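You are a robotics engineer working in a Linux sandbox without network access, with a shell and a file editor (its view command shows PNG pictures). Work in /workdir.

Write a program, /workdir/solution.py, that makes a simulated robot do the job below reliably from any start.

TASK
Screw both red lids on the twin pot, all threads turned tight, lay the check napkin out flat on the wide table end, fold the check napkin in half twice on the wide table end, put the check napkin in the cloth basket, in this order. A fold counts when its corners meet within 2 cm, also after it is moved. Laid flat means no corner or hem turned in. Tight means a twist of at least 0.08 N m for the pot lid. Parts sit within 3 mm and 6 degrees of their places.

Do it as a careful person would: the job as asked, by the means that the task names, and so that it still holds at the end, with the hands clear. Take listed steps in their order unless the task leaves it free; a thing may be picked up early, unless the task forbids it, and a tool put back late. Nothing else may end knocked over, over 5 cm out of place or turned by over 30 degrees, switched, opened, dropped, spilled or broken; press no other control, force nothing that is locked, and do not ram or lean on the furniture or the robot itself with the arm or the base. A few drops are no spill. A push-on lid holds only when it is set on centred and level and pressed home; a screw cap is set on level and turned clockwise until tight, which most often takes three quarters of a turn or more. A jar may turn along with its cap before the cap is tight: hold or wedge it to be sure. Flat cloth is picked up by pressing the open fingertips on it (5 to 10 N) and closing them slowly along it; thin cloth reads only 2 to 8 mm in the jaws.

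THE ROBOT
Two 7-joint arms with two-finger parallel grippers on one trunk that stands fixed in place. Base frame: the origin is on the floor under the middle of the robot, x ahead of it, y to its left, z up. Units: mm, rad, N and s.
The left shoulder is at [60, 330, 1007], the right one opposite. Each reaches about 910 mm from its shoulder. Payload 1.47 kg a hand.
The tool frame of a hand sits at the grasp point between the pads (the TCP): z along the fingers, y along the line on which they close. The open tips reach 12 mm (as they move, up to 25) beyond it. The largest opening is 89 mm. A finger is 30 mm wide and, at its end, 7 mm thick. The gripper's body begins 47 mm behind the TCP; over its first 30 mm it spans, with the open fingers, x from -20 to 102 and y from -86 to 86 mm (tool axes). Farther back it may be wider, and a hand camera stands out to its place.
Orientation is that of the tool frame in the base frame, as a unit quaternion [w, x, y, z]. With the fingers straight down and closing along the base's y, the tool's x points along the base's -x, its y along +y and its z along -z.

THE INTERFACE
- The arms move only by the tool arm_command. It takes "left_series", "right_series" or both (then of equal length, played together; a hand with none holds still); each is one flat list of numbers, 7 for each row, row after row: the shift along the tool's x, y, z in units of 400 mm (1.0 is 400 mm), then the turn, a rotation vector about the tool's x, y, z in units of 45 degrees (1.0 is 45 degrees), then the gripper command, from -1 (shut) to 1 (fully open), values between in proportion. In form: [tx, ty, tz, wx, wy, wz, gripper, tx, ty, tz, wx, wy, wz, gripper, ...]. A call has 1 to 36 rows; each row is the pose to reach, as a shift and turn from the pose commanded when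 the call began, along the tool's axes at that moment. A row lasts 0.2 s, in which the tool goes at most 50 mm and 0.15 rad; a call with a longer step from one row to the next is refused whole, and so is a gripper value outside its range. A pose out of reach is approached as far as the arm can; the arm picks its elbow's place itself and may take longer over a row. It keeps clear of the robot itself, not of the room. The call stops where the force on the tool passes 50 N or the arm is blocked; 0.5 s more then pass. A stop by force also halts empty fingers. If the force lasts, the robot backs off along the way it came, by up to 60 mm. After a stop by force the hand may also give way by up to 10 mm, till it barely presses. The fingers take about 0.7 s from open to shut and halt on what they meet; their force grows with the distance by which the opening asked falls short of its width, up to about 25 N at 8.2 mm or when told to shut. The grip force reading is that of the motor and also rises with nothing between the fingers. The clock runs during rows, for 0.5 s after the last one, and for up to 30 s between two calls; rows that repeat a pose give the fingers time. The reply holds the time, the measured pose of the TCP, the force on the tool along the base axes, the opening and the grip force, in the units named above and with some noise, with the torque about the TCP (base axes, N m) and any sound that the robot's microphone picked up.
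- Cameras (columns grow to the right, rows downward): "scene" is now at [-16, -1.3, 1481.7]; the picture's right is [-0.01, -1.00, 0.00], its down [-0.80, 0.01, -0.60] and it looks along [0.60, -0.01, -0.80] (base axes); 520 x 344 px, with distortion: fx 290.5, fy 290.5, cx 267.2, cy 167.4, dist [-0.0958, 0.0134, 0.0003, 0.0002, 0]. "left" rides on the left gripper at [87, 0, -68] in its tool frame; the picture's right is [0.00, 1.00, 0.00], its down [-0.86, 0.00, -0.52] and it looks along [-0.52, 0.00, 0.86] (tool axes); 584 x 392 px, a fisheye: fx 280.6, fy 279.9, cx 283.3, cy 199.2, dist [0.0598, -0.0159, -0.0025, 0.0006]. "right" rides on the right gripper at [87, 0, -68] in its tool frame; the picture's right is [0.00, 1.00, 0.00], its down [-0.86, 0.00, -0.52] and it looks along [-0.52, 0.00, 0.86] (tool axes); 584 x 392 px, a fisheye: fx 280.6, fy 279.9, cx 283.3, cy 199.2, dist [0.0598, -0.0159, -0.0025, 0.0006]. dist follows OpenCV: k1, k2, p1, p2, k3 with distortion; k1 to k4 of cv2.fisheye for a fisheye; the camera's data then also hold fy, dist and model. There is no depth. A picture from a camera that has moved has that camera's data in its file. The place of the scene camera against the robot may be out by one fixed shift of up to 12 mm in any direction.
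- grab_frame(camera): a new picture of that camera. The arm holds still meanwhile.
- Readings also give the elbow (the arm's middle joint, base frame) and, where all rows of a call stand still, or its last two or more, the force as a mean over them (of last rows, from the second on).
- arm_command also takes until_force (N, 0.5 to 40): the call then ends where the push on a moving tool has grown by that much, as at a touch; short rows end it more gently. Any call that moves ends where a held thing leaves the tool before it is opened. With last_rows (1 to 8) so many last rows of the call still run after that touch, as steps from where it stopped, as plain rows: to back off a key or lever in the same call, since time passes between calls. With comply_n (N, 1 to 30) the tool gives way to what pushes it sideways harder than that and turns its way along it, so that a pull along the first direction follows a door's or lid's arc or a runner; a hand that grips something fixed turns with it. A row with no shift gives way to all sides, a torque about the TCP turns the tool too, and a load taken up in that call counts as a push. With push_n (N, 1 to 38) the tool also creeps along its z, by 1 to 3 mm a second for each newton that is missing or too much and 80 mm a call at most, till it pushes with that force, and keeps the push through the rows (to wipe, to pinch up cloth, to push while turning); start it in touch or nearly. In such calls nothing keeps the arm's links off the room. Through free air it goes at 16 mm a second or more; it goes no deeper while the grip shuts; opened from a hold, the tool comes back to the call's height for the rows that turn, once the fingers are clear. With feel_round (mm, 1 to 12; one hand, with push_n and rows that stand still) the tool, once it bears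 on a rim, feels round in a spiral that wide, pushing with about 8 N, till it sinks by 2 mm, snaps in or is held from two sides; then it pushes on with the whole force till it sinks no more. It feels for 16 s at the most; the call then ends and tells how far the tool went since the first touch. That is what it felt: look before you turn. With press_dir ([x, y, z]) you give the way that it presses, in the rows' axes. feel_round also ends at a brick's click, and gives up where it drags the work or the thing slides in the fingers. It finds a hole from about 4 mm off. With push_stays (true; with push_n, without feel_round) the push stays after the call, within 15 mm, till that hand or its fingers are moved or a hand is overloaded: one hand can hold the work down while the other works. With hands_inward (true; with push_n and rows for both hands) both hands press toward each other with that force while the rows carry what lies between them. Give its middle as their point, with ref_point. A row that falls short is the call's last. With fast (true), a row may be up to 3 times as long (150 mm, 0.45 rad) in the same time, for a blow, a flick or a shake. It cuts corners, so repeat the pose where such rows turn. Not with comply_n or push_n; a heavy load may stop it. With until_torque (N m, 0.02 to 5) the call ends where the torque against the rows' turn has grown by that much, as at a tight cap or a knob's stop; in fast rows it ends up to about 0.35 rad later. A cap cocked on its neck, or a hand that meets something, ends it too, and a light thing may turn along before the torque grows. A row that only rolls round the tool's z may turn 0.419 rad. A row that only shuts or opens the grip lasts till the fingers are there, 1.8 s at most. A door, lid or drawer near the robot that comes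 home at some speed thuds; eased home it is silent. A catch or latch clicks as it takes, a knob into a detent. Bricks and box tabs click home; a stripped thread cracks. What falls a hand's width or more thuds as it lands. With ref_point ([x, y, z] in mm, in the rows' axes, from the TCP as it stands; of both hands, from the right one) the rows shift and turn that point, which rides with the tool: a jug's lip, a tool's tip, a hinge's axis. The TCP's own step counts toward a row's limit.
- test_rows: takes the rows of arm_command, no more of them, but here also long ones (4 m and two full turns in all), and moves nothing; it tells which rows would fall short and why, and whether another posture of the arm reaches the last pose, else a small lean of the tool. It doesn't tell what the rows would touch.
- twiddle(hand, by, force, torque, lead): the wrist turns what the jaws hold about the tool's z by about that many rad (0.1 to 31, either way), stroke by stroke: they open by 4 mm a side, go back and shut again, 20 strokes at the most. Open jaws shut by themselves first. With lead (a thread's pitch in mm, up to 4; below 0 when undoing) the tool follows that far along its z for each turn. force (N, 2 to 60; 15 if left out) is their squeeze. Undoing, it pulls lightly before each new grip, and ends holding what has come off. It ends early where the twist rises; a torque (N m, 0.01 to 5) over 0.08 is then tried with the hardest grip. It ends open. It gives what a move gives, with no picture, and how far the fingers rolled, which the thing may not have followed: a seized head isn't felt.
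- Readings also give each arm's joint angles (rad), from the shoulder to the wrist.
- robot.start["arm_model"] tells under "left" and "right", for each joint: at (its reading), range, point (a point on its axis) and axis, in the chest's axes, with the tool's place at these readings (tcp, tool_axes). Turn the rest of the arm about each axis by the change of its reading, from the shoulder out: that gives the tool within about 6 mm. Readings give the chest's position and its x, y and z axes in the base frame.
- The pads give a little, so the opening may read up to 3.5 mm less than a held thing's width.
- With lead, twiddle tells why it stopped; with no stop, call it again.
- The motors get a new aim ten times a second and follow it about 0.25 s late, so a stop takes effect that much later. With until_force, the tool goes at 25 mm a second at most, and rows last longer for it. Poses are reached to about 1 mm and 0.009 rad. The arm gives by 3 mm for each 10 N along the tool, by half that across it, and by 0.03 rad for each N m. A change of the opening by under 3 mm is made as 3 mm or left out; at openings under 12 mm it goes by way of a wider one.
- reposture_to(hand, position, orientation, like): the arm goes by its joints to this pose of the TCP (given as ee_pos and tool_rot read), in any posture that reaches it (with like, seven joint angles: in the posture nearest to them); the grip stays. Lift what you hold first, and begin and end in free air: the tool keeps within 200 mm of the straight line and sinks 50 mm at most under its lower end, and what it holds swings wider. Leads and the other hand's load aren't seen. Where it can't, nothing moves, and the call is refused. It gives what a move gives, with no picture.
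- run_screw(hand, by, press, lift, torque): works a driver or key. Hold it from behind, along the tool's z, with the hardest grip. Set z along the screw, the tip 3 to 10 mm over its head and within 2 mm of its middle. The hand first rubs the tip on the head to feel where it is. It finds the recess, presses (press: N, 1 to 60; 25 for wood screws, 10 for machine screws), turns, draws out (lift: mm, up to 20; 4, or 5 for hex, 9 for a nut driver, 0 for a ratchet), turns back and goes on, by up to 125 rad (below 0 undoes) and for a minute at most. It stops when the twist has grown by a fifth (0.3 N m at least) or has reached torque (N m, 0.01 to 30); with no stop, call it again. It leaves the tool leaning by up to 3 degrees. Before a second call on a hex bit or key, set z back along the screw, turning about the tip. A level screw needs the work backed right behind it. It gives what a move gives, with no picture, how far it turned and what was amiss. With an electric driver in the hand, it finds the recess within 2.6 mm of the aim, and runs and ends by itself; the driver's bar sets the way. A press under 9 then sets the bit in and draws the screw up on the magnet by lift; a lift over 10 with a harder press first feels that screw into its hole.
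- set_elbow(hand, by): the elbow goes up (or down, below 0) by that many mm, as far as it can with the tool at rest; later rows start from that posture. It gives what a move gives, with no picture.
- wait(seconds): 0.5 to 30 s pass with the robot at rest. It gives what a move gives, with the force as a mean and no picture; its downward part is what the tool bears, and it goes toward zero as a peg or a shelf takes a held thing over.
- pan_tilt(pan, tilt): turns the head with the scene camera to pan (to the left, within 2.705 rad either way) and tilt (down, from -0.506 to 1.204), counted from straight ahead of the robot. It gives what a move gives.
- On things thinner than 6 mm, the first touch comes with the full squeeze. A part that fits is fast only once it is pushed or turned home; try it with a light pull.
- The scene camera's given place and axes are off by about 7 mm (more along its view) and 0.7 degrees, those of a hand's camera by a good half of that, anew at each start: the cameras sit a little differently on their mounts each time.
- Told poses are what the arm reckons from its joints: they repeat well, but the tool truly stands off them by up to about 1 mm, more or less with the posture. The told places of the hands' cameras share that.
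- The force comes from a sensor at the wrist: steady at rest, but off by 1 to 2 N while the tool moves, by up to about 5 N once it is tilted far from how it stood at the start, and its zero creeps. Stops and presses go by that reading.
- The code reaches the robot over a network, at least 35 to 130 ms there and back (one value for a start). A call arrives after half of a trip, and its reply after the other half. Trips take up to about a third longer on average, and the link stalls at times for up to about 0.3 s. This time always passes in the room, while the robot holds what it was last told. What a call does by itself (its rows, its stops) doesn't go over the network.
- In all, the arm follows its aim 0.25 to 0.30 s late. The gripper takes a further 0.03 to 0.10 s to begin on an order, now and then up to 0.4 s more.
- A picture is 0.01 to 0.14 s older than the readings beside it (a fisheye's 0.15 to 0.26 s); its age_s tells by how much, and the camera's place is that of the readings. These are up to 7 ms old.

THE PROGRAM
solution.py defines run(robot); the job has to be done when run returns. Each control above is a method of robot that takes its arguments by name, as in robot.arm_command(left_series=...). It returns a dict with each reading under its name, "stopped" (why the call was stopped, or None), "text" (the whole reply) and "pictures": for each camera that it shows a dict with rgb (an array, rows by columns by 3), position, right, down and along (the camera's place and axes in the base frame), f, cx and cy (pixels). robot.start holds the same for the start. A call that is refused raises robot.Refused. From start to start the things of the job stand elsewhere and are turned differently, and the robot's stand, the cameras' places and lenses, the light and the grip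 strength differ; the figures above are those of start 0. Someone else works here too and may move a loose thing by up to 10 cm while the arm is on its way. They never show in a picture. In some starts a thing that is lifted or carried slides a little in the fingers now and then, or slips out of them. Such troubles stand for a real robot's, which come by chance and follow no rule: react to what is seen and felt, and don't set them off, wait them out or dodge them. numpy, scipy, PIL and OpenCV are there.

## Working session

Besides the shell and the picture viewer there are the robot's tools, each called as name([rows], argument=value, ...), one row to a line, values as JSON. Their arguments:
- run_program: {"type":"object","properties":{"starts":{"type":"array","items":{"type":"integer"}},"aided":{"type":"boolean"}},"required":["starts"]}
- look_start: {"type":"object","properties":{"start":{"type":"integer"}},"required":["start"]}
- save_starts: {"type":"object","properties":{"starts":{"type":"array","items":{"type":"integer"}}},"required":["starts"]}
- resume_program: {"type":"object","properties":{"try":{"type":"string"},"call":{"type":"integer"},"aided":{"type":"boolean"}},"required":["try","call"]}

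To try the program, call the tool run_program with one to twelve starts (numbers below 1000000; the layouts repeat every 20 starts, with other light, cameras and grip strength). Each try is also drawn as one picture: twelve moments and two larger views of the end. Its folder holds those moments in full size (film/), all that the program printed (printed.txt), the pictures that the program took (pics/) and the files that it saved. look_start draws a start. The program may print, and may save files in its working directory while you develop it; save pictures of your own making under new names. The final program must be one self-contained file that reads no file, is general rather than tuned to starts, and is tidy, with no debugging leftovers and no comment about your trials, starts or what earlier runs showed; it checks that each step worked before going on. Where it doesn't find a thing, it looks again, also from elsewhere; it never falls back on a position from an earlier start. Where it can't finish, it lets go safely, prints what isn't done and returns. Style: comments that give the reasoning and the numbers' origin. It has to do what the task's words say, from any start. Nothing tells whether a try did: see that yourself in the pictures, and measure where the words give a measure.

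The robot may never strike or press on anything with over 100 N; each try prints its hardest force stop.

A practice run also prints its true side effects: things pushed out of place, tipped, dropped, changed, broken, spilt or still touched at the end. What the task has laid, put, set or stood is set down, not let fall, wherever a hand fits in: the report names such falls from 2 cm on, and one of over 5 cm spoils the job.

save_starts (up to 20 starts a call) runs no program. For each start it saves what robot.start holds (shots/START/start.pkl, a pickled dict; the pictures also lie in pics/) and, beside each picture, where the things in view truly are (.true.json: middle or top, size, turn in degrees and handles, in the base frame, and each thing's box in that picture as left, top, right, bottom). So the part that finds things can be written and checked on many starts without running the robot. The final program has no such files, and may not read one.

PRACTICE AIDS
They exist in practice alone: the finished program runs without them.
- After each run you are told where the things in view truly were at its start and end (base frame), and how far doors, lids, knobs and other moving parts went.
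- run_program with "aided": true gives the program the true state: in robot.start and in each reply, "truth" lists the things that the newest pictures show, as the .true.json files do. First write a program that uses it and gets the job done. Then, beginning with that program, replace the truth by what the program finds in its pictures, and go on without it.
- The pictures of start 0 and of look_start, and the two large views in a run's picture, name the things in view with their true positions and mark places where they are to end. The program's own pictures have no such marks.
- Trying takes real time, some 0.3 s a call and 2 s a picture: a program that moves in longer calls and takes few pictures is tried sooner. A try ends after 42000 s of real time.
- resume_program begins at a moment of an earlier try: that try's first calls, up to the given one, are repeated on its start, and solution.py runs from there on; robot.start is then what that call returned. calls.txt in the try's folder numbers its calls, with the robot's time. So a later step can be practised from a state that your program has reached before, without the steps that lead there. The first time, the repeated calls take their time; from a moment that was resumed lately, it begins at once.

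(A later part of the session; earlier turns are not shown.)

```bash
cd /workdir; cat src/50_napvision.py src/60_spread.py
```

```text
# ---------------------------------------------------------------- seeing the napkin

PINCH = 32.0    # opening before a pinch: it gathers a pleat half as high


class Napkin:
    """The napkin's outline as one view shows it."""

    def __init__(self, view, centre, half, z=TABLE_Z + 2):
        self.plan = Plan(view, centre, half, z)
        self.mask = cloth_mask(self.plan)
        self.area = self.plan.area(self.mask)
        if self.area < 50 * 50:
            raise Setback("the napkin is not in view")
        contour = max(cv2.findContours(self.mask.astype(np.uint8), cv2.RETR_EXTERNAL, cv2.CHAIN_APPROX_NONE)[0], key=len)
        self.outline = self.plan.xy[contour[:, 0, 1], contour[:, 0, 0]]
        self.middle = self.plan.xy[self.mask].mean(0)

    def extreme(self, direction):
        return self.outline[(self.outline @ direction).argmax()]

    def tips(self):
        """The outline's pointed places, sharpest first: a free corner has a quarter of cloth round it."""
        share = self.plan.at(self.plan.mean(self.mask | ~self.plan.seen, np.ones_like(self.mask), 7), self.outline)
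        found = []
        for index in np.argsort(share):
            if (not found or share[index] < 0.42) and all(distance(self.outline[index], other) > 45 for other in found):
                found.append(self.outline[index])
        return found

    def corners(self):
        """Where the outline's four straight sides meet: near left, near right, far right, far left."""
        box = cv2.boxPoints(cv2.minAreaRect(self.outline.astype(np.float32))).astype(float)
        box = box[np.argsort([-bearing(corner - box.mean(0)) % 360 for corner in box])][[2, 1, 0, 3]]
        lines = []
        for start, end, opposite in zip(box, np.roll(box, -1, 0), np.roll(box, -2, 0)):
            along = (self.outline - start) @ (end - start) / distance(start, end) ** 2
            inward = (self.outline - end) @ (opposite - end) / distance(opposite, end) ** 2
            side = self.outline[(np.abs(along - 0.5) < 0.42) & (inward < 0.4)]
            if len(side) < 20:
                return box
            line = cv2.fitLine(side.astype(np.float32), cv2.DIST_HUBER, 1.0, 0.01, 0.01).ravel()
            lines.append([*across(line[:2]), across(line[:2]) @ line[2:]])
        pairs = np.stack([np.roll(lines, 1, 0), lines], 1)
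        return np.linalg.solve(pairs[..., :2], pairs[..., 2:])[..., 0]

    def stripes(self, place, direction):
        """How strongly the checks round that place repeat along and across that direction."""
        plan = self.plan
        # A window of about one check's radius tells directions some 10 degrees apart.
        window = np.exp(-((plan.xy - place) ** 2).sum(-1) / (2 * 24 ** 2)) * plan.shrunk(self.mask, 4)
        swing = window * (plan.blueness - plan.mean(plan.blueness, self.mask, 12))
        return sum(abs((swing * np.exp(2j * np.pi * plan.xy @ way / CHECK)).sum()) ** 2
                   for way in (direction, across(direction)))

    def misfit(self, size):
        """How the outline differs from a full rectangle of that size (along y, along x).

        Returns by how much the two side hems and the near and far ones are too long, and how
        far the cloth stays from each corner."""
        corners = self.corners()
        sides = np.linalg.norm(corners - np.roll(corners, -1, 0), axis=1) - [*size, *size]
        return sides, np.linalg.norm(self.outline - corners[:, None], axis=2).min(1)

    def pinch_near(self, layout, hand, goal, closings, yaw=None, margin=2):
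        """The pinch nearest to goal, along one of these directions, with both fingertips wholly on cloth."""
        places = goal + np.moveaxis(np.mgrid[-70:71:2, -70:71:2], 0, -1).reshape(-1, 2)
        places = places[np.argsort(np.linalg.norm(places - goal, axis=1))]
        cloth, options = self.plan.shrunk(self.mask, margin), []
        for closing in closings:
            pads = np.array([side * (PINCH / 2 + depth) * closing + width * across(closing) for side in (1, -1)
                             for depth in (0, FINGER_THICKNESS) for width in np.linspace(-0.5, 0.5, 5) * FINGER_WIDTH])
            fits = places[self.plan.at(cloth, places[:, None] + pads).min(1) > 0.5]
            for place in np.concatenate([fits[:20], fits[20::25]]):
                with suppress(Setback):
                    pose = pinch_pose(layout, hand, place, closing, yaw=yaw)
                    # A leaning finger holds with its corner only: 3 degrees count as a millimetre.
                    options.append((distance(place, goal) + np.hypot(*pose.lean) / 3, pose))
                    break
        if not options:
            raise Setback("no place to pinch the napkin")
        return min(options, key=lambda option: option[0])[1]


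def lowest_corner(views, place, toward):
    """Where the sight lines to the lowest yellow of the napkin that hangs over that place meet.

    Also returns by how much they miss each other: two low corners may each be lowest in one view."""
    axes = wall_axes(toward)
    # From 215 mm up, the sight lines pass over the basket and all else that is tan.
    centre, sights = axes @ above(place, 335), []
    for view in views:
        plan = Plan(view.turned(axes), centre, (120, 200), centre[2])
        yellow = plan.opened(pale(plan) & (plan.blueness < -0.35) & (plan.redness > -0.05), 4)
        points = plan.xy[yellow & best_patch(plan.closed(yellow, 22), yellow)]
        if len(points) < 200:
            return None, np.inf
        lowest = points[points[:, 0] < points[:, 0].min() + 5].mean(0)
        sights.append(unit(np.array([*lowest, centre[2]]) @ axes - view.place))
    apart = views[1].place - views[0].place
    lengths = np.linalg.lstsq(np.transpose([sights[0], -sights[1]]), apart, rcond=None)[0]
    ends = [view.place + length * sight for view, length, sight in zip(views, lengths, sights)]
    return np.mean(ends, 0), distance(*ends)


def pinch_pose(layout, hand, place, closing, opening=PINCH, yaw=None):
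    """The hand on the table at that place, turned near that yaw or else with its camera to the left.

    Both fingertips must touch, so the hand may lean only about the line on which they close."""
    turn = arm_bearing(hand, place)
    outward = across(closing) * np.sign(across(closing) @ heading(turn))
    first = jaw_yaw(closing, 225 + turn if yaw is None else yaw)
    for yaw in (first, first - 180, first + 180):
        for lean in range(0, 46, 2):
            pose = Pose(above(place, FINGER_WIDTH / 2 * np.sin(np.radians(lean))), yaw, lean * outward, opening)
            if within_reach(hand, pose):
                if 10 < yaw - turn < 350 and layout.has_room(pose):
                    return pose
                break
    raise Setback("no room or reach for a pinch")


# ---------------------------------------------------------------- holding the napkin

AHEAD, LEFTWARD = np.array([1.0, 0.0]), np.array([0.0, 1.0])
ANY_WAY = heading(np.arange(0, 180, 15))
HELD = 0.7          # the jaws read 1.6 or more with cloth between them, and 0 without


def overview(body, layout):
    """The napkin from high over the gap, or from other sides if need be; the layout is renewed too."""
    centre = layout.spot(TABLE_DEPTH / 2)
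    for hand, height, lean in (("right", 420, 20), ("left", 440, 20), ("right", 520, 28)):
        with suppress(Setback):
            view = body.look_at(hand, above(layout.spot(120), 0), height, lean=lean, alone=True)
            # A napkin that lies on the tray or in the basket may hide them; they then keep their places.
            with suppress(Setback):
                layout.survey(view, centre, (260, 560))
            return Napkin(view, centre, (250, 520))
    raise Setback("the napkin is nowhere in view")


def close_look(body, hand, place, alone=False):
    """The napkin round that place, from straight above so that raised cloth isn't seen displaced."""
    return Napkin(body.look_at(hand, above(place, 0), 260, lean=12, alone=alone), place, 170)


def check_held(body, *hands):
    if any(body.opening(hand) < HELD for hand in hands):
        raise Setback("the napkin is not in the fingers")


def touch_down(body, poses):
    """Bring the open fingertips down, ever slower, to just over the cloth."""
    body.move({hand: [leaning(hand, pose.shifted([0, 0, 90])),
                      *(pose.shifted([0, 0, height - drawn_back(pose.opening)]) for height in (23, 6))]
               for hand, pose in poses.items()}, rows=2)


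def pinch(body, poses, force=6):
    """Press the open fingertips on the cloth and close them slowly along it."""
    touch_down(body, poses)
    level = {hand: replace(pose, tip=np.array([*pose.tip[:2], body.pose(hand).tip[2]])) for hand, pose in poses.items()}
    body.move({hand: [pose, replace(pose, opening=0)] for hand, pose in level.items()}, rows=5, push_n=force)
    # Friction may hold the jaws ajar till they are off the table.
    body.move({hand: [body.pose(hand).shifted([0, 0, 8])] for hand in poses}, rows=3)
    check_held(body, *poses)


def carried(body, hand, place, height, yaw=None):
    """The hand with its fingertips there, upright or leaning ahead as far as reach demands."""
    pose = replace(body.pose(hand), tip=above(place, height), lean=(0.0, 0.0))
    return leaning(hand, pose if yaw is None else replace(pose, yaw=yaw), AHEAD)


def carry_both(body, layout, span, stations, yaws=None, aside=0.0, **how):
    """Take both hands, span apart, through stations of (distance behind the front edge, height)."""
    body.move({hand: [carried(body, hand, layout.spot(behind, aside + side * span / 2), height, (yaws or {}).get(hand))
                      for behind, height in stations] for hand, side in SIDE.items()}, **how)
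    check_held(body, *SIDE)


def hand_span(body):
    return distance(body.pose("left").tip, body.pose("right").tip)


def let_go(body, *hands, away=(0.0, 0.0)):
    """Open just enough to free the pleat, and rise off it."""
    body.grip(hands, PINCH + 14)
    body.move({hand: [leaning(hand, body.pose(hand).shifted([*away, 60]))] for hand in hands}, step=25)


def part_hands(body, *hands):
    """Hands that stand close move sideways first, or their cameras would meet as they turn."""
    if hands and hand_span(body) < 260:
        body.move({hand: [leaning(hand, body.pose(hand).shifted([0, 260 / len(hands) * SIDE[hand], 50]))] for hand in hands})


def put_down(body, layout):
    """After a setback: lay what is held on the middle of the table, and clear the hands away."""
    holding = [hand for hand in SIDE if body.asked[hand] == 0 and body.opening(hand) >= HELD]
    empty = [hand for hand in SIDE if hand not in holding]
    if empty:
        let_go(body, *empty)
        part_hands(body, *empty)
        body.park(*empty)
    if holding:
        tips = {hand: body.pose(hand).tip for hand in holding}
        middle = np.mean(list(tips.values()), 0)
        narrow = min(1.0, (layout.gap - 160) / hand_span(body))
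        body.move({hand: [carried(body, hand, layout.spot(170) + narrow * (tip - middle)[:2], height)
                          for height in (max(middle[2] - TABLE_Z, 70), 20)] for hand, tip in tips.items()}, step=25)
        let_go(body, *holding)
        part_hands(body, *holding)


# ---------------------------------------------------------------- spreading the napkin

NEAR_HEM = 25.0     # where the spread napkin begins, behind the table's front edge
OVERHANG = 8.0      # the hem then hangs 50 mm over the edge; at 90 its weight would draw the napkin off


def hang(body, layout, behind, height, yaws=None):
    """Hang the napkin taut between the hands; returns how far apart they then are."""
    poses = {hand: body.pose(hand) for hand in SIDE}
    # Unless told otherwise the hands turn as the line between them does, so that the cloth isn't twisted.
    turn = 90 - bearing(poses["left"].tip - poses["right"].tip)
    yaws = {hand: np.clip(pose.yaw + turn, 70, 290) for hand, pose in poses.items()} | (yaws or {})
    carry_both(body, layout, hand_span(body) - 10, [(150, max(height, 220)), (behind, height)], yaws, step=35)
    carry_both(body, layout, DIAGONAL, [(behind, height)], step=5, until_force=1.5)
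    return hand_span(body)


def pinch_tip(body, layout, hand, near, choose, closings, yaw=None):
    """Pinch the tip that choose picks from a close look near that place.

    With one fingertip on more layers than the other a pinch fails; it is then tried another way."""
    for attempt in range(3):
        napkin = close_look(body, hand, near)
        near = choose(napkin)
        pose = napkin.pinch_near(layout, hand, near, closings, yaw, margin=2 + 4 * attempt)
        with suppress(Setback):
            return pinch(body, {hand: pose})
        let_go(body, hand)
        closings = heading(pose.yaw + np.arange(-45, 46, 15))
    raise Setback("the pinch takes no cloth")


def catch_lowest(body, layout, holder):
    """Hang the napkin from one hand, over the table, and shut the other on its lowest corner."""
    free = OTHER[holder]
    place, toward = layout.spot(max(100, 620 - layout.front)), heading(-65 * SIDE[free])

    def level(tip, back, aside=0):
        return Pose(tip + [*aside * across(toward) - back * toward, 0], 180 + bearing(toward), 95 * toward, OPEN)

    held, height = body.pose(holder), 700
    body.move({holder: [leaning(holder, held.shifted([0, 0, 60])),
                        leaning(holder, Pose(above(place, height), np.clip(held.yaw, 120, 240)))],
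               free: body.way_to(free, parked(free))}, step=35)
    body.straighten(free)
    for attempt in range(4):
        views = []
        for aside in (-110, 110):
            body.go(free, level(above(place, 225), 150, aside * SIDE[free]), rest=3)
            views.append(body.look(free))
        corner, miss = lowest_corner(views, place, toward)
        check_held(body, holder)
        if corner is None:
            height -= 100
        elif miss < 20 + 6 * attempt and distance(corner[:2], place) < 130:
            body.go(free, level(corner + [0, 0, 6], 110), step=35)
            body.go(free, level(corner + [0, 0, 6], -25), step=20)
            body.grip([free], 0, rows=5)
            if body.opening(free) >= HELD:
                return
            body.go(free, level(corner, 150), step=25)
        # Turned, the napkin shows its corners from another side.
        body.go(holder, leaning(holder, Pose(above(place, max(height, 500)), (180, 110, 250, 180)[attempt])))
    raise Setback("the hanging napkin's corner can't be caught")


def swap_to_flap(body, layout):
    """Lay the stretched diagonal down, and move one hand on to the corner of the upper half.

    The halves hang together. Drawn over the front edge, their corners come last and lie out flat."""
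    span = min(hand_span(body) - 40, layout.gap - 45)
    carry_both(body, layout, span, [(-15, 290), (-15, 170), (215, 45), (275, 18)], step=25, rest=2)
    flaps = Napkin(View(body.picture("scene")), layout.spot(150), (190, 290))
    grips = {hand: body.pose(hand).tip[:2] for hand in SIDE}
    middle = np.mean(list(grips.values()), 0)

    def flap_corner(napkin, hand):
        """On that hand's side, the point with the longest way round from grip to grip."""
        points = napkin.outline[SIDE[hand] * (napkin.outline[:, 1] - middle[1]) > 15]
        if not len(points):
            raise Setback("the halves don't lie out")
        return points[sum(np.linalg.norm(points - grip, axis=1) for grip in grips.values()).argmax()]

    corners = {hand: flap_corner(flaps, hand) for hand in SIDE}
    hems = {hand: unit(grips[OTHER[hand]] - corner) for hand, corner in corners.items()}
    hand = upper_half(flaps, np.mean(list(corners.values()), 0) + 85 * AHEAD)
    let_go(body, hand)
    pinch_tip(body, layout, hand, corners[hand], lambda napkin: flap_corner(napkin, hand),
              heading(bearing(hems[hand]) + np.array([90, 80, 100, 70, 110])), bearing(hems[hand]))
    return hand


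def upper_half(flaps, overlap):
    """Where the halves overlap, the checks run along the upper one's long hem, 30 degrees off the fold."""
    return max(SIDE, key=lambda hand: flaps.stripes(overlap, heading(-62 * SIDE[hand])))


def hangs_open(body):
    """Whether the head sees the whole napkin hang between the hands, with nothing slung over the hem."""
    axes = wall_axes(AHEAD)
    centre = axes @ (np.mean([body.pose(hand).tip for hand in SIDE], 0) - [0, 0, SHORT / 2])
    return Napkin(View(body.picture("scene")).turned(axes), centre, (190, 260), centre[2]).area > 0.75 * LONG * SHORT


def take_long_hem(body, layout, tip):
    """From a pinch near that place, end with the napkin hanging open by a long hem.

    What hangs lowest is always a corner, and from a corner it is the opposite one."""
    holder = "left" if tip[1] > layout.spot(0)[1] else "right"
    body.park(OTHER[holder])
    pinch_tip(body, layout, holder, tip, lambda napkin: min(napkin.tips(), key=lambda place: distance(place, tip)), ANY_WAY)
    for attempt in range(8):
        catch_lowest(body, layout, holder)
        holder = OTHER[holder]
        # A caught corner leaves the jaws on the camera's side, which so must face the other hand.
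        # Each grip lies 15 to 35 mm in from its corner.
        if hang(body, layout, 150, 400, {hand: 180 - 90 * side for hand, side in SIDE.items()}) > DIAGONAL - 60:
            holder = swap_to_flap(body, layout)
            span = hang(body, layout, 260, SHORT + 20, {OTHER[holder]: 180 + 90 * SIDE[holder]})
            if LONG - 90 < span < LONG + 10 and hangs_open(body):
                return
        body.grip([OTHER[holder]], OPEN)
    raise Setback("found no long hem")


def take_near_hem(body, layout, napkin):
    """Pinch the two near corners of a napkin that is spread already."""
    ends = dict(zip(("left", "right"), napkin.corners()))
    along = unit(ends["left"] - ends["right"])
    square = heading(bearing(across(along)) + np.array([0, -10, 10]))
    pinch(body, {hand: napkin.pinch_near(layout, hand, end, square, 180 + 90 * SIDE[hand]) for hand, end in ends.items()})


def lay_back(body, layout):
    """Draw the hanging napkin toward the robot, till the pinched hem can hang over the front edge."""
    span = hand_span(body) - 6
    carry_both(body, layout, span, [(315, SHORT + 5)], step=35, rest=2)
    carry_both(body, layout, span, [(255, 228), (195, 195), (40, 60), (-OVERHANG, 20)], step=22)
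    let_go(body, *SIDE, away=(-10, 0))


def draw_out(body, layout, napkin):
    """Press near the far corners and slide them to their places; the near hem trails over the edge."""
    far = dict(zip(("right", "left"), napkin.corners()[2:]))
    along = unit(far["left"] - far["right"])
    half = min(distance(*far.values()) + 24, LONG + 8) / 2
    ends = {hand: pinch_pose(layout, hand, layout.spot(NEAR_HEM + SHORT - 24, side * (half - 60)), LEFTWARD, yaw=180)
            for hand, side in SIDE.items()}
    starts = {hand: replace(end, tip=np.array([*far[hand] - 60 * SIDE[hand] * along + 24 * across(along), end.tip[2]]))
              for hand, end in ends.items()}
    slide(body, starts, {hand: (ends[hand].tip - starts[hand].tip)[:2] for hand in SIDE})


def slide(body, starts, shifts):
    """Press the fingertips on the cloth and slide it over the table, which has less friction."""
    touch_down(body, starts)
    body.move({hand: [body.pose(hand), body.pose(hand).shifted([*shifts[hand], 0])] for hand in starts},
              rows=4, step=8, push_n=4)
    body.move({hand: [leaning(hand, body.pose(hand).shifted([0, 0, 50]))] for hand in starts}, step=25)


def skew(napkin):
    """By how much the diagonal from the near left corner is the longer one."""
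    near_left, near_right, far_right, far_left = napkin.corners()
    return distance(near_left, far_right) - distance(near_right, far_left)


def square_up(body, layout, napkin):
    """Stretch the shorter diagonal: the weave keeps some of the skew from hanging by the other."""
    corners = napkin.corners()
    ends = {"left": corners[3], "right": corners[1]} if skew(napkin) > 0 else {"left": corners[0], "right": corners[2]}
    along = unit(ends["left"] - ends["right"])
    starts = {hand: pinch_pose(layout, hand, end - 24 * SIDE[hand] * np.sign(along), LEFTWARD, 14, yaw=180)
              for hand, end in ends.items()}
    slide(body, starts, {hand: side * (4 + 0.4 * abs(skew(napkin))) * along for hand, side in SIDE.items()})


def is_flat(napkin):
    """A hem turned in is a strip of 20 mm or more, and a corner turned in leaves a gap of 15."""
    sides, gaps = napkin.misfit((LONG, SHORT))
    return napkin.area > 0.97 * LONG * SHORT and np.abs(sides).max() < 12 and gaps.max() < 11


def spread(body, layout):
    """Work from any heap to a flat napkin, and return its view."""
    for attempt in range(8):
        try:
            napkin = overview(body, layout)
            if is_flat(napkin):
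                return napkin
            if attempt % 2 and napkin.area > 0.85 * LONG * SHORT:
                take_near_hem(body, layout, napkin)
                hang(body, layout, 260, SHORT + 20)
            else:
                take_long_hem(body, layout, napkin.tips()[0])
            lay_back(body, layout)
            draw_out(body, layout, overview(body, layout))
        except Setback as setback:
            print("spreading:", setback)
            put_down(body, layout)
    raise Setback("the napkin doesn't come to lie flat")
```

```bash
cd /workdir; cat src/70_fold.py src/80_basket.py; echo ------; cat dev/hook.py; echo -----; cat dev/k6.py dev/k5.py dev/c1.py dev/l1.py; cat dev/rb.sh dev/build.sh dev/lg2.sh dev/both.sh dev/t.py
```

```text
# ---------------------------------------------------------------- folding

# A pinch raises a crest. Pinched at both ends of its middle line and lifted, the napkin hangs
# doubled with its corners level, and drawn out along the table it lies folded.

DRAG = 60.0          # a lay is this much longer than what hangs


def measure(body, layout, near):
    """The corners of the napkin that lies near that place, seen from opposite sides.

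    A hand camera's tilt shifts what it sees by up to 10 mm; in the mean of the two views that cancels."""
    hand = "left" if near[1] > 60 else "right"
    views = [body.look_at(hand, above(near, 0), 380, yaw, lean, alone=True)
             for yaw, lean in ((180, 16), (180 - 170 * SIDE[hand], 0))]
    return [Napkin(view, near, (220, 330)) for view in views]


def in_step(poses):
    """The poses, all leant ahead as far as the farthest needs, so that the hands keep their distance."""
    for extra in range(0, 60, 2):
        leant = {hand: replace(pose, lean=np.add(pose.lean, extra * AHEAD)) for hand, pose in poses.items()}
        if all(within_reach(hand, pose) for hand, pose in leant.items()):
            return leant
    raise Setback("out of the arms' reach")


def carry(body, grips, stations, **how):
    """Take the hands from their grips through stations of (level shift, height, further lean)."""
    legs = [in_step({hand: Pose(above(pose.tip[:2] + shift, height), pose.yaw, np.add(pose.lean, lean))
                     for hand, pose in grips.items()}) for shift, height, lean in stations]
    body.move({hand: [leg[hand] for leg in legs] for hand in grips}, **how)
    check_held(body, *grips)


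def leave_crest(body, hands, crest, onward):
    """Let go of a crest that high, and tip it over onward with the hind finger on the way up."""
    body.grip(hands, 0.75 * crest + 3)
    body.move({hand: [leaning(hand, body.pose(hand).shifted([*ahead * onward, rise]), AHEAD)
                      for ahead, rise in ((0, 0.6 * crest), (crest, 0.7 * crest), (crest, 80))] for hand in hands}, step=15)


def lay_doubled(body, grips, length, start, direction, lean):
    """Lift the crest till the halves of that length of cloth hang, shift it by start and lay it out that way."""
    crest = grips["left"].opening / 2
    depth = length / 2 - crest
    carry(body, grips, [(0, depth + 28, 0), (start, depth + 24, 0)], step=25, rest=2)
    # Hems that land steeply buckle and tuck under, so they graze the table at 1 in 2 and bend back.
    # In the end they slide, which draws all layers taut.
    carry(body, grips, [(start + share * (depth + DRAG) * direction, height, -share ** 2 * lean * direction)
                        for share, height in ((0.22, depth - 10), (0.43, depth - 42), (0.85, depth / 5), (1, 6 + lean / 5))],
          step=16)
    leave_crest(body, grips, crest, direction)


def fold_lengthwise(body, layout, corners):
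    """Fold the flat napkin into a strip that lies along the table's front edge."""
    near_left, near_right, far_right, far_left = corners
    ends = {"left": (near_left + far_left) / 2, "right": (near_right + far_right) / 2}
    along = unit(ends["left"] - ends["right"])
    grips = {hand: pinch_pose(layout, hand, end - 22 * SIDE[hand] * along, across(along))
             for hand, end in ends.items()}
    pinch(body, grips)
    start = (layout.front + NEAR_HEM + SHORT / 2 + DRAG - corners[:, 0].mean()) * AHEAD
    lay_doubled(body, grips, SHORT, start, across(along), 15)


def fold_crosswise(body, layout, corners):
    """Fold the strip in half. The hands stand one behind the other, their cameras turned outward.

    The lower layer lags some 8 mm behind the upper one, so only wide open fingers gather both."""
    near_left, near_right, far_right, far_left = corners
    hems = (far_left + far_right) / 2
    along = across(unit(hems - (near_left + near_right) / 2))
    hems -= along    # the half that ends up underneath goes the longer way round the crest
    middle = layout.spot(0)[1]
    outer = "left" if middle > 0 else "right"
    far = pinch_pose(layout, outer, hems + 17 * across(along), along, OPEN, yaw=180)
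    # The near hand leans out of the far one's way, and so touches with its fingers' near corners.
    lean = np.subtract(far.lean, 10 * across(along))
    near = Pose(above(hems + (SHORT / 2 - 20) * across(along), 15 * np.sin(np.radians(np.hypot(*lean)))),
                far.yaw + 180 * SIDE[outer], lean, OPEN)
    grips = {outer: far, OTHER[outer]: near}
    body.move({hand: [leaning(hand, pose.shifted([0, 150 * SIDE[hand], 130]))] for hand, pose in grips.items()})
    pinch(body, grips, force=5)
    # The sweep stays within the gap, and as near to the far hand's shoulder as may be.
    start = middle - 105 + 50 * SIDE[outer]
    lay_doubled(body, grips, LONG, (start - hems[1]) * LEFTWARD + DX * AHEAD, along, 0)
    part_hands(body, *SIDE)


# ---------------------------------------------------------------- the basket

WALL_AND_FINGER = 27.0    # from the outside of the basket's rim to the middle of shut fingers at its wall


def find_basket(body, layout):
    """The basket's middle and its long axis, pointing left, from its rim seen from above."""
    guess = layout.basket.mean(0)
    plan = Plan(body.look_at("left", above(guess, BASKET_HEIGHT), 330, lean=15), guess, (190, 250), TABLE_Z + BASKET_HEIGHT)
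    tan = basket_cells(plan) & (plan.xy[..., 0] > layout.front - 10)
    tan = best_patch(plan.opened(ndimage.binary_fill_holes(tan), 40))
    if plan.area(tan) < 0.8 * BASKET_SIZE.prod():
        raise Setback("the basket is not in full view")
    box = cv2.boxPoints(cv2.minAreaRect(plan.xy[tan].astype(np.float32))).astype(float)
    axis = unit(max(box[1] - box[0], box[2] - box[1], key=np.linalg.norm))
    return box.mean(0), axis * np.sign(axis[1])


def make_room(body, layout):
    """Draw the basket aside by its far wall if the gap is too narrow for the spread napkin."""
    by = min(LONG + 45 - layout.gap, 40)    # the basket may be 50 mm out of place
    if by > 10:
        middle, axis = find_basket(body, layout)
        wall = middle + (BASKET_SIZE[0] / 2 - WALL_AND_FINGER) * axis
        inside = Pose(above(wall - 15 * axis, 18), jaw_yaw(axis, 180))
        body.go("left", inside.shifted([0, 0, 60]), inside, step=25)
        pulled = replace(inside, tip=above(wall + by * LEFTWARD, 18))
        body.go("left", pulled, step=6)
        body.go("left", pulled.shifted([0, -10, 0]), pulled.shifted([0, -10, 70]), step=25)


def take_crest(body, layout, corners):
    """Pin the folded napkin with one fingertip and push its crest against that with the other.

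    A finger that slid on the napkin would drag the top layer along, so the hand follows the closing."""
    near_left, near_right, far_right, far_left = corners
    onward = unit(near_left + far_left - near_right - far_right)
    grip = pinch_pose(layout, "left", (near_left + far_left) / 2 - (BITE / 2 - 8) * onward + OFF * across(-onward), onward, BITE, yaw=180)
    touch_down(body, {"left": grip.shifted([0, 0, 4])})
    SNAP(0)
    pose = body.pose("left")
    body.go("left", pose, replace(pose.shifted([*(3 - BITE / 2) * onward, 0]), opening=0), rows=10, push_n=3)
    SNAP(1)
    body.go("left", body.pose("left").shifted([0, 0, 8]), rows=3)
    SNAP(2)
    check_held(body, "left")
    return replace(body.pose("left"), lean=(0.0, 0.0))


def put_in_basket(body, layout, corners):
    """Draw the folded napkin by its crest over the rim into the basket.

    Kept low, the layers lie on each other all the way; hanging free, they would slip apart."""
    middle, axis = find_basket(body, layout)
    grip = take_crest(body, layout, corners)
    wall = middle - 126 * axis - grip.tip[:2]
    held = {"left": replace(grip, yaw=jaw_yaw(axis, 180))}
    carry(body, held, [(wall + travel * axis, height, 0)
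                       for travel, height in ((-35, 62), (90, 62), (180, 35), (213, 13))], step=16)
    leave_crest(body, ["left"], 16, axis)
------

# ======== DEV HOOK (not part of the final program)
import pickle, time as _time
np.set_printoptions(suppress=True, linewidth=220, precision=1)
_LOG=[]; _N=[0]; _T0=_time.time()
def log(*a):
    if not _LOG: _LOG.append(open('log.txt','w'))
    _print(*a,file=_LOG[0],flush=True)
_print=print
def print(*a): _print(*a); log('PRINT',*a)
def truth(b,name): return [t for t in b.readings.get('truth') or [] if t['name']==name]
def tline(b):
    if not b.readings.get('truth'): return ''
    if getattr(b,'stage','lids')=='lids':
        return ' | '+' '.join(f"{t['name'][-3:]}{[int(v) for v in t['centre']]}{t['yaw']:.0f}/{t['tilt']}".replace(' ','') for t in b.readings['truth'] if 'pot' in t['name'] and 'tray' not in t['name'])
    t=truth(b,'check napkin')
    return f" | {np.array(t[0]['own_corners']).astype(int).tolist()} top{t[0]['top_z']:.0f} o{t[0]['lies_open']}".replace(', ',',') if t else ''
_send=Body.send
def send(b,series,options):
    r=_send(b,series,options); _N[0]+=1; s=f"#{_N[0]} t={b.readings['clock']:.1f} "
    for h in series:
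        p=b.pose(h); g=series[h][-1]
        s+=f"{h[0].upper()}{np.round(p.tip-[0,0,720],1).tolist() if p.tip[2]<735 else np.round(p.tip-[0,0,720]).astype(int).tolist()} y{p.yaw:.0f} l{np.round(p.lean).astype(int).tolist()} e{distance(p.tip,g.tip):.1f} op{b.opening(h)} F{b.force(h).tolist()} tz{b.twist(h)} j={np.round(b.readings[h+'_joint angles'],1).tolist()} ".replace(', ',',')
    snd=[l for l in b.readings['text'].split('\n') if 'sound' in l or 'heard' in l or 'short' in l]
    log(s,options or '',('ASKED' if 'asked' in r else r[:200]) if r else '',snd or '',tline(b).strip()); return r
Body.send=send
_pic=Body.picture
def picture(b,camera):
    r=b.robot.grab_frame(camera=camera); _N[0]+=1
    if 'truth' in r: b.readings['truth']=r['truth']
    p=r['pictures'][camera]
    pickle.dump({'pic':p,'readings':{k:v for k,v in b.readings.items() if k not in('pictures','arm_model')},'mount':b.mount,'camera':camera},open(f'v{_N[0]:03d}_{camera}.pkl','wb'))
    log(f'#{_N[0]} pic',camera); return p
Body.picture=picture
_init=Body.__init__
def init(b,robot):
    _init(b,robot)
    if not hasattr(robot,'_w'):
        robot._w=1; f=robot.reposture_to
        def g(**k):
            _N[0]+=1; h=k['hand']
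            try: r=f(**k)
            except robot.Refused as e: log(f'#{_N[0]} reposture REFUSED',e); raise
            log(f'#{_N[0]} t={r["clock"]:.1f} reposture',h,b.readings[h+'_joint angles'],r[h+'_joint angles'],r['stopped'] or ''); return r
        robot.reposture_to=g
    for h in SIDE:
        if b.readings[h+'_finger_force']>8: b.asked[h]=0 if b.opening(h)<20 else 45
Body.__init__=init

def start(robot):
    b=Body(robot); b.stage='nap'; L=Layout()
    if robot.start['clock']<0.1:
        b.park('left','right'); robot.pan_tilt(pan=0,tilt=0.92); _N[0]+=1
        L.survey(View(b.picture('scene')),(620,0),(380,850))
        for p in truth(b,'twin pot'): L.pot=[np.array(p['centre'][:2])+s*41*heading(p['yaw']) for s in (1,-1)]
    else:
        key=robot.start['clock']; STATE=min(STATES,key=lambda s:distance(s['key'],key)); b.n=STATE['n']; log('STATE',b.n)
        L.front,L.tray,L.basket,*pot=map(np.array,STATE['L']); L.pot=list(pot[0]) if pot else []
        b.mount={h:np.array(m) for h,m in STATE['mount'].items()}; b.mount_fit={h:1 for h in SIDE}
    return b,L
def keep(b,L): pickle.dump({'L':(L.front,L.tray.round(1).tolist(),L.basket.round(1).tolist(),np.round(L.pot,1).tolist()),'mount':{h:m.tolist() for h,m in b.mount.items()}},open('state.pkl','wb'))
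def report(n):
    s,g=n.misfit((0,0)); log('SEEN',n.corners().round().astype(int).tolist(),'sides',s.round().astype(int).tolist(),'gaps',g.round().astype(int).tolist(),'area',round(n.area/LONG/SHORT,3))
_ov=overview
def overview(b,L):
    n=_ov(b,L); keep(b,L); log('gap',round(L.gap),L.spot(0).round()); report(n); return n
def _named(f):
    def g(*a,**k):
        log('>>',f.__name__); return f(*a,**k)
    return g
for _k in 'swap_to_flap catch_lowest take_long_hem take_near_hem lay_back draw_out put_down fold_lengthwise fold_crosswise put_in_basket make_room square_up'.split(): globals()[_k]=_named(globals()[_k])
def spreadof(b):
    t=truth(b,'check napkin')
    if t:
        c=np.array(t[0]['own_corners']); return np.linalg.norm(c[:,None]-c,axis=2).round(1)[np.triu_indices(4,1)].tolist()
_le=lid_edge
def lid_edge(v,p):
    r=_le(v,p); log('edge',round(r,1)); return r
_hi=home_in
def home_in(*a):
    r=_hi(*a); log('home',np.round(r,1)); return r
_hang=hang
def hang(b,*a):
    r=_hang(b,*a); t=truth(b,'check napkin'); s=''
    if t:
        c=np.array(t[0]['own_corners'])
        for h in SIDE:
            d=np.linalg.norm(c-b.pose(h).tip,axis=1); s+=f' {h[0]}:c{d.argmin()}@{d.min():.0f}'
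    log('HANG',round(r),s); return r
_pn=Napkin.pinch_near
def _pn2(n,L,hand,goal,*a,**k):
    r=_pn(n,L,hand,goal,*a,**k); log('GOAL',hand,np.round(goal).astype(int).tolist(),'->',np.round(r.tip[:2]).astype(int).tolist(),round(r.yaw)); return r
Napkin.pinch_near=_pn2
_lc=lowest_corner
def lowest_corner(*a):
    r=_lc(*a); log('LOWEST',None if r[0] is None else np.round(r[0]).astype(int).tolist(),np.round(r[1])); return r
_uh=upper_half
def upper_half(f,o):
    r=_uh(f,o); log('UPPER',r,round(np.log(f.stripes(o,heading(-62))/f.stripes(o,heading(62))),1)); return r
_ho=hangs_open
def hangs_open(b):
    r=_ho(b); log('OPEN',r); return r
def cs(b): return np.array(truth(b,'check napkin')[0]['own_corners']) if truth(b,'check napkin') else None
_ms=measure
def measure(b,L,near):
    r=_ms(b,L,near); keep(b,L)
    for n in r if isinstance(r,list) else [r]: report(n)
    t=truth(b,'check napkin')
    if t: log('TRUE',np.array(t[0]['corners'])[:,:2].astype(int).tolist(),spreadof(b),'top',t[0]['top_z'],t[0]['lies_open'])
    return r
def SNAP(tag): pass
-----
def run(robot):
    b,L=start(robot)
    def snap(tag):
        if VIEW: log('SNAP',tag,b.opening('left')); b.picture('right')
    try:
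        c=np.array([[538.5,242],[533.5,30.5],[671.5,27.5],[677.5,239.5]]); middle,axis=np.array([609.,397]),heading(86)
        on=unit(c[0]+c[3]-c[1]-c[2]); crest=(c[0]+c[3])/2
        if VIEW: b.go('right',Pose(above((470,-60),180),300,(20,0),OPEN),Pose(above((c[0,0]-65,c[0,1]-40),58),360,(60,0),OPEN),rest=2)
        g=pinch_pose(L,'left',crest+(AHD-BITE/2)*on,on,BITE,yaw=180); g=replace(g,lean=-LEAN*on).shifted([0,0,BITE/2*np.sin(np.radians(LEAN))])
        touch_down(b,{'left':g.shifted([0,0,4])}); snap(0)
        p=b.pose('left'); b.go('left',p,replace(p.shifted([*FOLLOW*on,0]),opening=0),rows=6,push_n=PUSH_N); snap(1)
        b.go('left',b.pose('left').shifted([0,12,14]),rows=3); snap(2); print('grip',b.opening('left'),cs(b).tolist())
        if VIEW: b.go('right',Pose(above((400,-60),180),300,(20,0),OPEN))
        grip=replace(b.pose('left'),lean=g.lean)
        wall=middle-126*axis-grip.tip[:2]; held={'left':replace(grip,yaw=jaw_yaw(axis,180))}
        for part in PATH:
            carry(b,held,[(wall+t*axis,h,0) for t,h in part],step=16,rest=2); print('at',part[-1],b.opening('left'),cs(b).tolist())
        b.grip(['left'],20); b.go('left',b.pose('left').shifted([0,0,70]),step=15); print('basket',spreadof(b)); b.look_at('left',above(L.basket.mean(0),0),300,lean=15)
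    except Setback as e: print('SETBACK',e)
    print(b.readings['clock'],round(_time.time()-_T0))
def run(robot):
    b,L=start(robot)
    def both(near): return np.mean([n.corners() for n in measure(b,L,near)],0)
    try:
        c=np.array(truth(b,'check napkin')[0]['corners'])[[0,1,2,3],:2]+[[0,DN],[0,DN],[0,0],[0,0]]+[0,DY]
        fold_crosswise(b,L,c); print('fold2',spreadof(b))
        c=both(L.spot(95,100))
        put_in_basket(b,L,c); print('basket',spreadof(b)); b.look_at('left',above(L.basket.mean(0),0),300,lean=15)
    except Setback as e: print('SETBACK',e)
    print(b.readings['clock'],round(_time.time()-_T0))
def run(robot):
    b,L=start(robot)
    try:
        overview(b,L); make_room(b,L)
        n=spread(b,L); print('flat',b.readings['clock'],truth(b,'check napkin')[0]['lies_open'])
        fold_lengthwise(b,L,n); n=overview(b,L); print('fold1',spreadof(b))
        fold_crosswise(b,L,n); n=overview(b,L); print('fold2',spreadof(b)); b.park('right')
        put_in_basket(b,L,n); b.look_at('left',above(L.basket.mean(0),0),300,lean=15); print('basket',spreadof(b))
    except Setback as e: print('SETBACK',e)
    print(b.readings['clock'],round(_time.time()-_T0))
def run(robot):
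    b,L=start(robot); b.stage='lids'
    screw_lids(b,L); print('done',b.readings['clock'],round(_time.time()-_T0))
#!/bin/bash
# rb.sh 'RUN:CALL RUN:CALL' dev/x.py : build for resumes of those runs (state picked by the clock)
cd /workdir; python3 - "$1" > /tmp/state.py <<'P'
import pickle,glob,sys,numpy as np
S=[]
for a in sys.argv[1].split():
    r,c=a.split(':'); r='runs/'+r; s=pickle.load(open(r+'/state.pkl','rb'))
    t=[float(l.split()[1]) for l in open(r+'/calls.txt') if l.split()[0]==c][0]
    S.append({'n':int(r.split('start')[1]),'key':t,'L':(float(s['L'][0]),*[np.round(x,1).tolist() for x in s['L'][1:]]),'mount':{h:np.array(m).tolist() for h,m in s['mount'].items()}})
print('STATES='+repr(S))
print([(s['n'],s['key']) for s in S],file=sys.stderr)
P
shift; dev/build.sh dev/hook.py /tmp/state.py "$@"
#!/bin/bash
cd /workdir; cat src/*.py "$@" > solution.py; python3 -m py_compile solution.py && rm -rf __pycache__
#!/bin/bash
# lg2.sh RUN [from [to]]: very compact log
sed -n "${2:-1},${3:-\$}p" /workdir/runs/$1/log.txt | grep -v " pic \|reposture" | sed 's/ tz[-0-9.]*//g; s/ F\[[^]]*\]//g; s/ j=\[[^]]*\]//g; s/ l\[0,0\]//g; s/ e[0-5]\.[0-9]//g; s/ t=[0-9.]*//; s/{[^}]*}//; s/ top[0-9]*//; s/  */ /g' | awk '{ i=index($0,"|"); if(i){ t=substr($0,i); if(t==last) $0=substr($0,1,i-1); last=t }; print }' | cut -c1-200
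#!/bin/bash
# both.sh RUN... : side views + last plan view of each run, one row each
cd /workdir; i=0; for r in "$@"; do python3 dev/snap.py $r 3 left 85 60 1.9; cp /tmp/m.png /tmp/a$i.png; python3 dev/sv2.py 1 1.15 99 130 $(ls runs/$r/v*left.pkl | tail -1); cp /tmp/m.png /tmp/b$i.png; i=$((i+1)); done
python3 - $i <<'P'
import cv2,numpy as np,sys
R=[]
for i in range(int(sys.argv[1])):
    a,b=cv2.imread(f'/tmp/a{i}.png'),cv2.imread(f'/tmp/b{i}.png'); h=min(len(a),len(b)); R.append(np.hstack([b[:h],a[:h]]))
W=max(r.shape[1] for r in R); cv2.imwrite('/tmp/m.png',np.vstack([np.pad(r,((0,0),(0,W-r.shape[1]),(0,0))) for r in R]))
P
import glob,json,pickle,time
for _f in sorted(glob.glob('/workdir/src/*.py')): exec(compile(open(_f).read(),_f,'exec'))
np.set_printoptions(suppress=True, linewidth=200, precision=2)
def pic(png):
    p=json.load(open(png[:-4]+'.json')); p['rgb']=cv2.imread(png)[...,::-1].copy(); return p
def hv(p,err,tcp=None):
    v=View(p); R=v.axes.T@MOUNT_AXES; t=mounted_view(p,err)
    tcp=v.place-R@MOUNT_PLACE if tcp is None else np.array(tcp)
    return View(p,tcp+R@t.place,t.axes@R.T)
def show(plan,mask=None,pts=(),scale=1):
    im=np.clip(plan.rgb,0,255).astype(np.uint8).copy(); im[~plan.seen]//=3
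    if mask is not None:
        cs,_=cv2.findContours(mask.astype(np.uint8),cv2.RETR_LIST,cv2.CHAIN_APPROX_NONE); cv2.drawContours(im,cs,-1,(0,255,255),1)
    for p in pts: cv2.circle(im,tuple(np.round(plan.index(p[:2])[::-1]).astype(int)),2,(0,0,255),-1)
    im=im[::-1,::-1,::-1]
    return cv2.resize(im,None,fx=scale,fy=scale,interpolation=cv2.INTER_AREA)
class FakeRobot:
    def __init__(s,r): s.start=r
_MC={}
def view_of(f,mount=None):
    d=pickle.load(open(f,'rb')); b=Body(FakeRobot({**d['readings'],'pictures':{}})); b.mount=dict(d['mount']) if mount is None else {h:mount for h in SIDE}
    b.mount_fit={h:1 for h in SIDE}; b.picture=lambda c:d['pic']; h=d['camera']
    if h!='scene' and not b.mount[h].any():
        k=f.rsplit('/',1)[0]+f'/pics/000_{h}.png'
        if k not in _MC: _MC[k]=mount_error(pic(k),88.8)[0]
        b.mount[h]=_MC[k]
    v=View(d['pic']) if h=='scene' else b.look(h); v.d=d; v.b=b; return v
def grid(ims,cols,out='/tmp/m.png'):
    H=max(i.shape[0] for i in ims); W=max(i.shape[1] for i in ims)
    M=np.zeros((H*((len(ims)+cols-1)//cols),W*cols,3),np.uint8)
    for k,i in enumerate(ims): M[k//cols*H:k//cols*H+i.shape[0],k%cols*W:k%cols*W+i.shape[1]]=i
    cv2.imwrite(out,M)
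def tr(v,name): return [t for t in v.d['readings'].get('truth') or [] if t['name']==name]
```

```bash
cd /workdir; ls runs/047_start23 runs/052_start23 runs/038_start23 | head -80; cat runs/052_start23/printed.txt runs/054_start23/printed.txt; dev/lg2.sh 047_start23; dev/lg2.sh 052_start23; cat /tmp/par.py
```

```text
runs/038_start23:
calls.txt
film.png
log.txt
printed.txt
solution.py
state.pkl
v003_scene.pkl
v005_right.pkl
v007_right.pkl
v009_right.pkl
v015_left.pkl
v017_left.pkl
v024_scene.pkl
v028_right.pkl
v034_scene.pkl
v040_right.pkl
v046_right.pkl
v055_right.pkl
v066_right.pkl
v069_left.pkl
v077_left.pkl

runs/047_start23:
calls.txt
film.png
log.txt
printed.txt
solution.py
state.pkl
v011_left.pkl
v014_left.pkl
v016_left.pkl
v024_left.pkl

runs/052_start23:
calls.txt
film.png
log.txt
printed.txt
solution.py
v003_right.pkl
v005_right.pkl
v007_right.pkl
v014_left.pkl
grip 2.9 [[668.0, 40.0, 722.0], [671.0, 45.0, 723.0], [670.0, 45.0, 725.0], [674.0, 49.0, 725.0]]
at (90, 50) 2.9 [[659.0, 180.0, 721.0], [662.0, 184.0, 723.0], [662.0, 185.0, 724.0], [665.0, 189.0, 724.0]]
at (226, 12) 2.9 [[671.0, 298.0, 728.0], [672.0, 301.0, 729.0], [669.0, 301.0, 730.0], [672.0, 303.0, 728.0]]
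basket [3.3, 4.1, 4.1, 3.2, 1.4, 3.7]
228.6 289
grip 3.2 [[668.0, 37.0, 722.0], [671.0, 41.0, 723.0], [670.0, 41.0, 725.0], [673.0, 46.0, 725.0]]
at (226, 12) 3.2 [[669.0, 297.0, 728.0], [670.0, 300.0, 729.0], [667.0, 299.0, 730.0], [670.0, 302.0, 728.0]]
basket [3.3, 3.5, 5.1, 3.3, 2.2, 4.7]
216.7 130
STATE 23
>> fold_crosswise
#1 L[625,195,129] y180 op88.9 R[527,-105,133] y360 l[10,0] op88.9 | [[647,254,721],[638,-162,721],[637,-162,722],[648,250,721]] o0.51
#2 L[624.9,45.5,-6.8] y180 op88.9 R[526.2,46.1,-4.7] y360 l[10,0] op88.9 
#3 L[627.4,44.0,2.2] y180 e9.3 op10.4 R[526.7,46.5,3.2] y360 l[10,0] e8.0 op3.2 | [[651,212,721],[636,-124,721],[634,-124,723],[652,208,721]] o0.41
#4 L[625.5,45.4,6.0] y180 op10.4 R[525.0,45.1,6.6] y360 l[10,0] op2.9 | [[650,212,721],[636,-124,721],[634,-124,723],[651,208,721]] o0.41
#5 L[653,-18,185] y180 l[4,0] op10.4 R[555,-18,185] y360 l[14,0] op2.9 | [[663,-19,726],[669,-21,736],[669,-29,738],[671,-3,737]] o0.05
#6 L[653.8,201.2,5.7] y180 op10.4 R[554.3,200.6,6.0] y360 l[10,0] op2.9 | [[667,27,722],[670,31,724],[669,31,725],[672,36,725]] o0.22
#7 L[653.6,201.6,5.6] y180 op36.4 R[553.5,200.6,5.2] y360 l[10,0] op36.7 | [[667,27,722],[670,31,723],[669,31,725],[672,36,725]] o0.24
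#8 L[654,246,86] y180 op36.4 R[554,245,85] y360 l[22,0] op36.7 | [[667,27,722],[670,31,723],[669,31,725],[672,36,725]] o0.26
#9 L[653,376,136] y180 op36.4 R[554,115,135] y360 l[22,0] op36.7 
PRINT fold2 [5.1, 5.4, 10.7, 2.2, 5.7, 5.8]
#10 L[544,135,266] y180 l[16,0] op88.9 R[349,-439,241] y180 op88.9 
#13 L[534,128,286] y10 op88.9 R[350,-440,240] y180 op88.9 
SEEN [[539, 241], [534, 30], [673, 27], [678, 238]] sides [211, 138, 211, 139] gaps [2, 4, 4, 2] area 0.265
SEEN [[538, 243], [533, 31], [670, 28], [677, 241]] sides [212, 138, 213, 139] gaps [4, 4, 4, 1] area 0.266
TRUE [[539, 238], [534, 31], [667, 27], [676, 234]] [5.1, 5.4, 10.7, 2.2, 5.7, 5.8] 734.0 0.26
>> put_in_basket
#15 L[589,397,253] y180 l[15,0] op88.9 
#17 L[608.4,228.3,8.3] y178 op39.6 
#18 L[607.3,211.8,2.3] y178 e6.1 op2.9 | [[667,27,721],[670,31,723],[669,32,726],[673,35,724]] o0.24
#19 L[607.5,211.3,8.7] y178 op2.9 | [[668,25,721],[671,30,723],[670,31,726],[674,34,724]] o0.24
#20 L[616.0,483.9,13.6] y176 op2.9 | [[669,287,728],[670,292,729],[676,304,731],[670,290,728]] o0.25
#21 L[615.8,484.1,12.8] y176 op14.8 
#22 L[617,501,93] y176 op14.8 | [[669,287,728],[670,292,729],[676,304,731],[670,290,728]] o0.26
PRINT basket [5.2, 18.6, 3.2, 13.6, 2.2, 15.5]
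#23 L[587,397,188] y180 l[15,0] op88.9 
PRINT 220.1 385
STATE 23
#1 R[476,202,57] y360 l[60,0] op88.9 | [[667,27,722],[670,31,723],[669,31,725],[672,36,725]] o0.26
#2 L[608.8,231.8,10.3] y179 op23.8 
SNAP 0 23.8
#4 L[609.6,226.2,5.8] y179 op2.9 | [[668,28,721],[670,33,723],[669,33,725],[673,37,725]] o0.25
SNAP 1 2.9
#6 L[609,237,18] y179 op2.9 | [[668,40,722],[671,45,723],[670,45,725],[674,49,725]] o0.24
SNAP 2 2.9
PRINT grip 2.9 [[668.0, 40.0, 722.0], [671.0, 45.0, 723.0], [670.0, 45.0, 725.0], [674.0, 49.0, 725.0]]
#8 R[400,-59,180] y300 l[20,0] op88.9 
#9 L[606,361,50] y176 op2.9 | [[659,180,721],[662,184,723],[662,185,724],[665,189,724]] o0.22
PRINT at (90, 50) 2.9 [[659.0, 180.0, 721.0], [662.0, 184.0, 723.0], [662.0, 185.0, 724.0], [665.0, 189.0, 724.0]]
#10 L[616.6,497.5,11.4] y176 op2.9 | [[671,298,728],[672,301,729],[669,301,730],[672,303,728]] o0.25
PRINT at (226, 12) 2.9 [[671.0, 298.0, 728.0], [672.0, 301.0, 729.0], [669.0, 301.0, 730.0], [672.0, 303.0, 728.0]]
#11 L[616.6,497.4,11.4] y176 op20.2 | [[671,298,728],[672,301,729],[669,301,730],[672,302,728]] o0.26
#12 L[616,497,81] y176 op20.2 
PRINT basket [3.3, 4.1, 4.1, 3.2, 1.4, 3.7]
#13 L[587,397,188] y180 l[15,0] op88.9 
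PRINT 228.6 289
VIEW=0;DX=0;BITE=24;AHD=8;LEAN=0;FOLLOW=-6;PUSH_N=2;PATH=[[(-30,50),(90,50),(185,30),(226,12)]]
```

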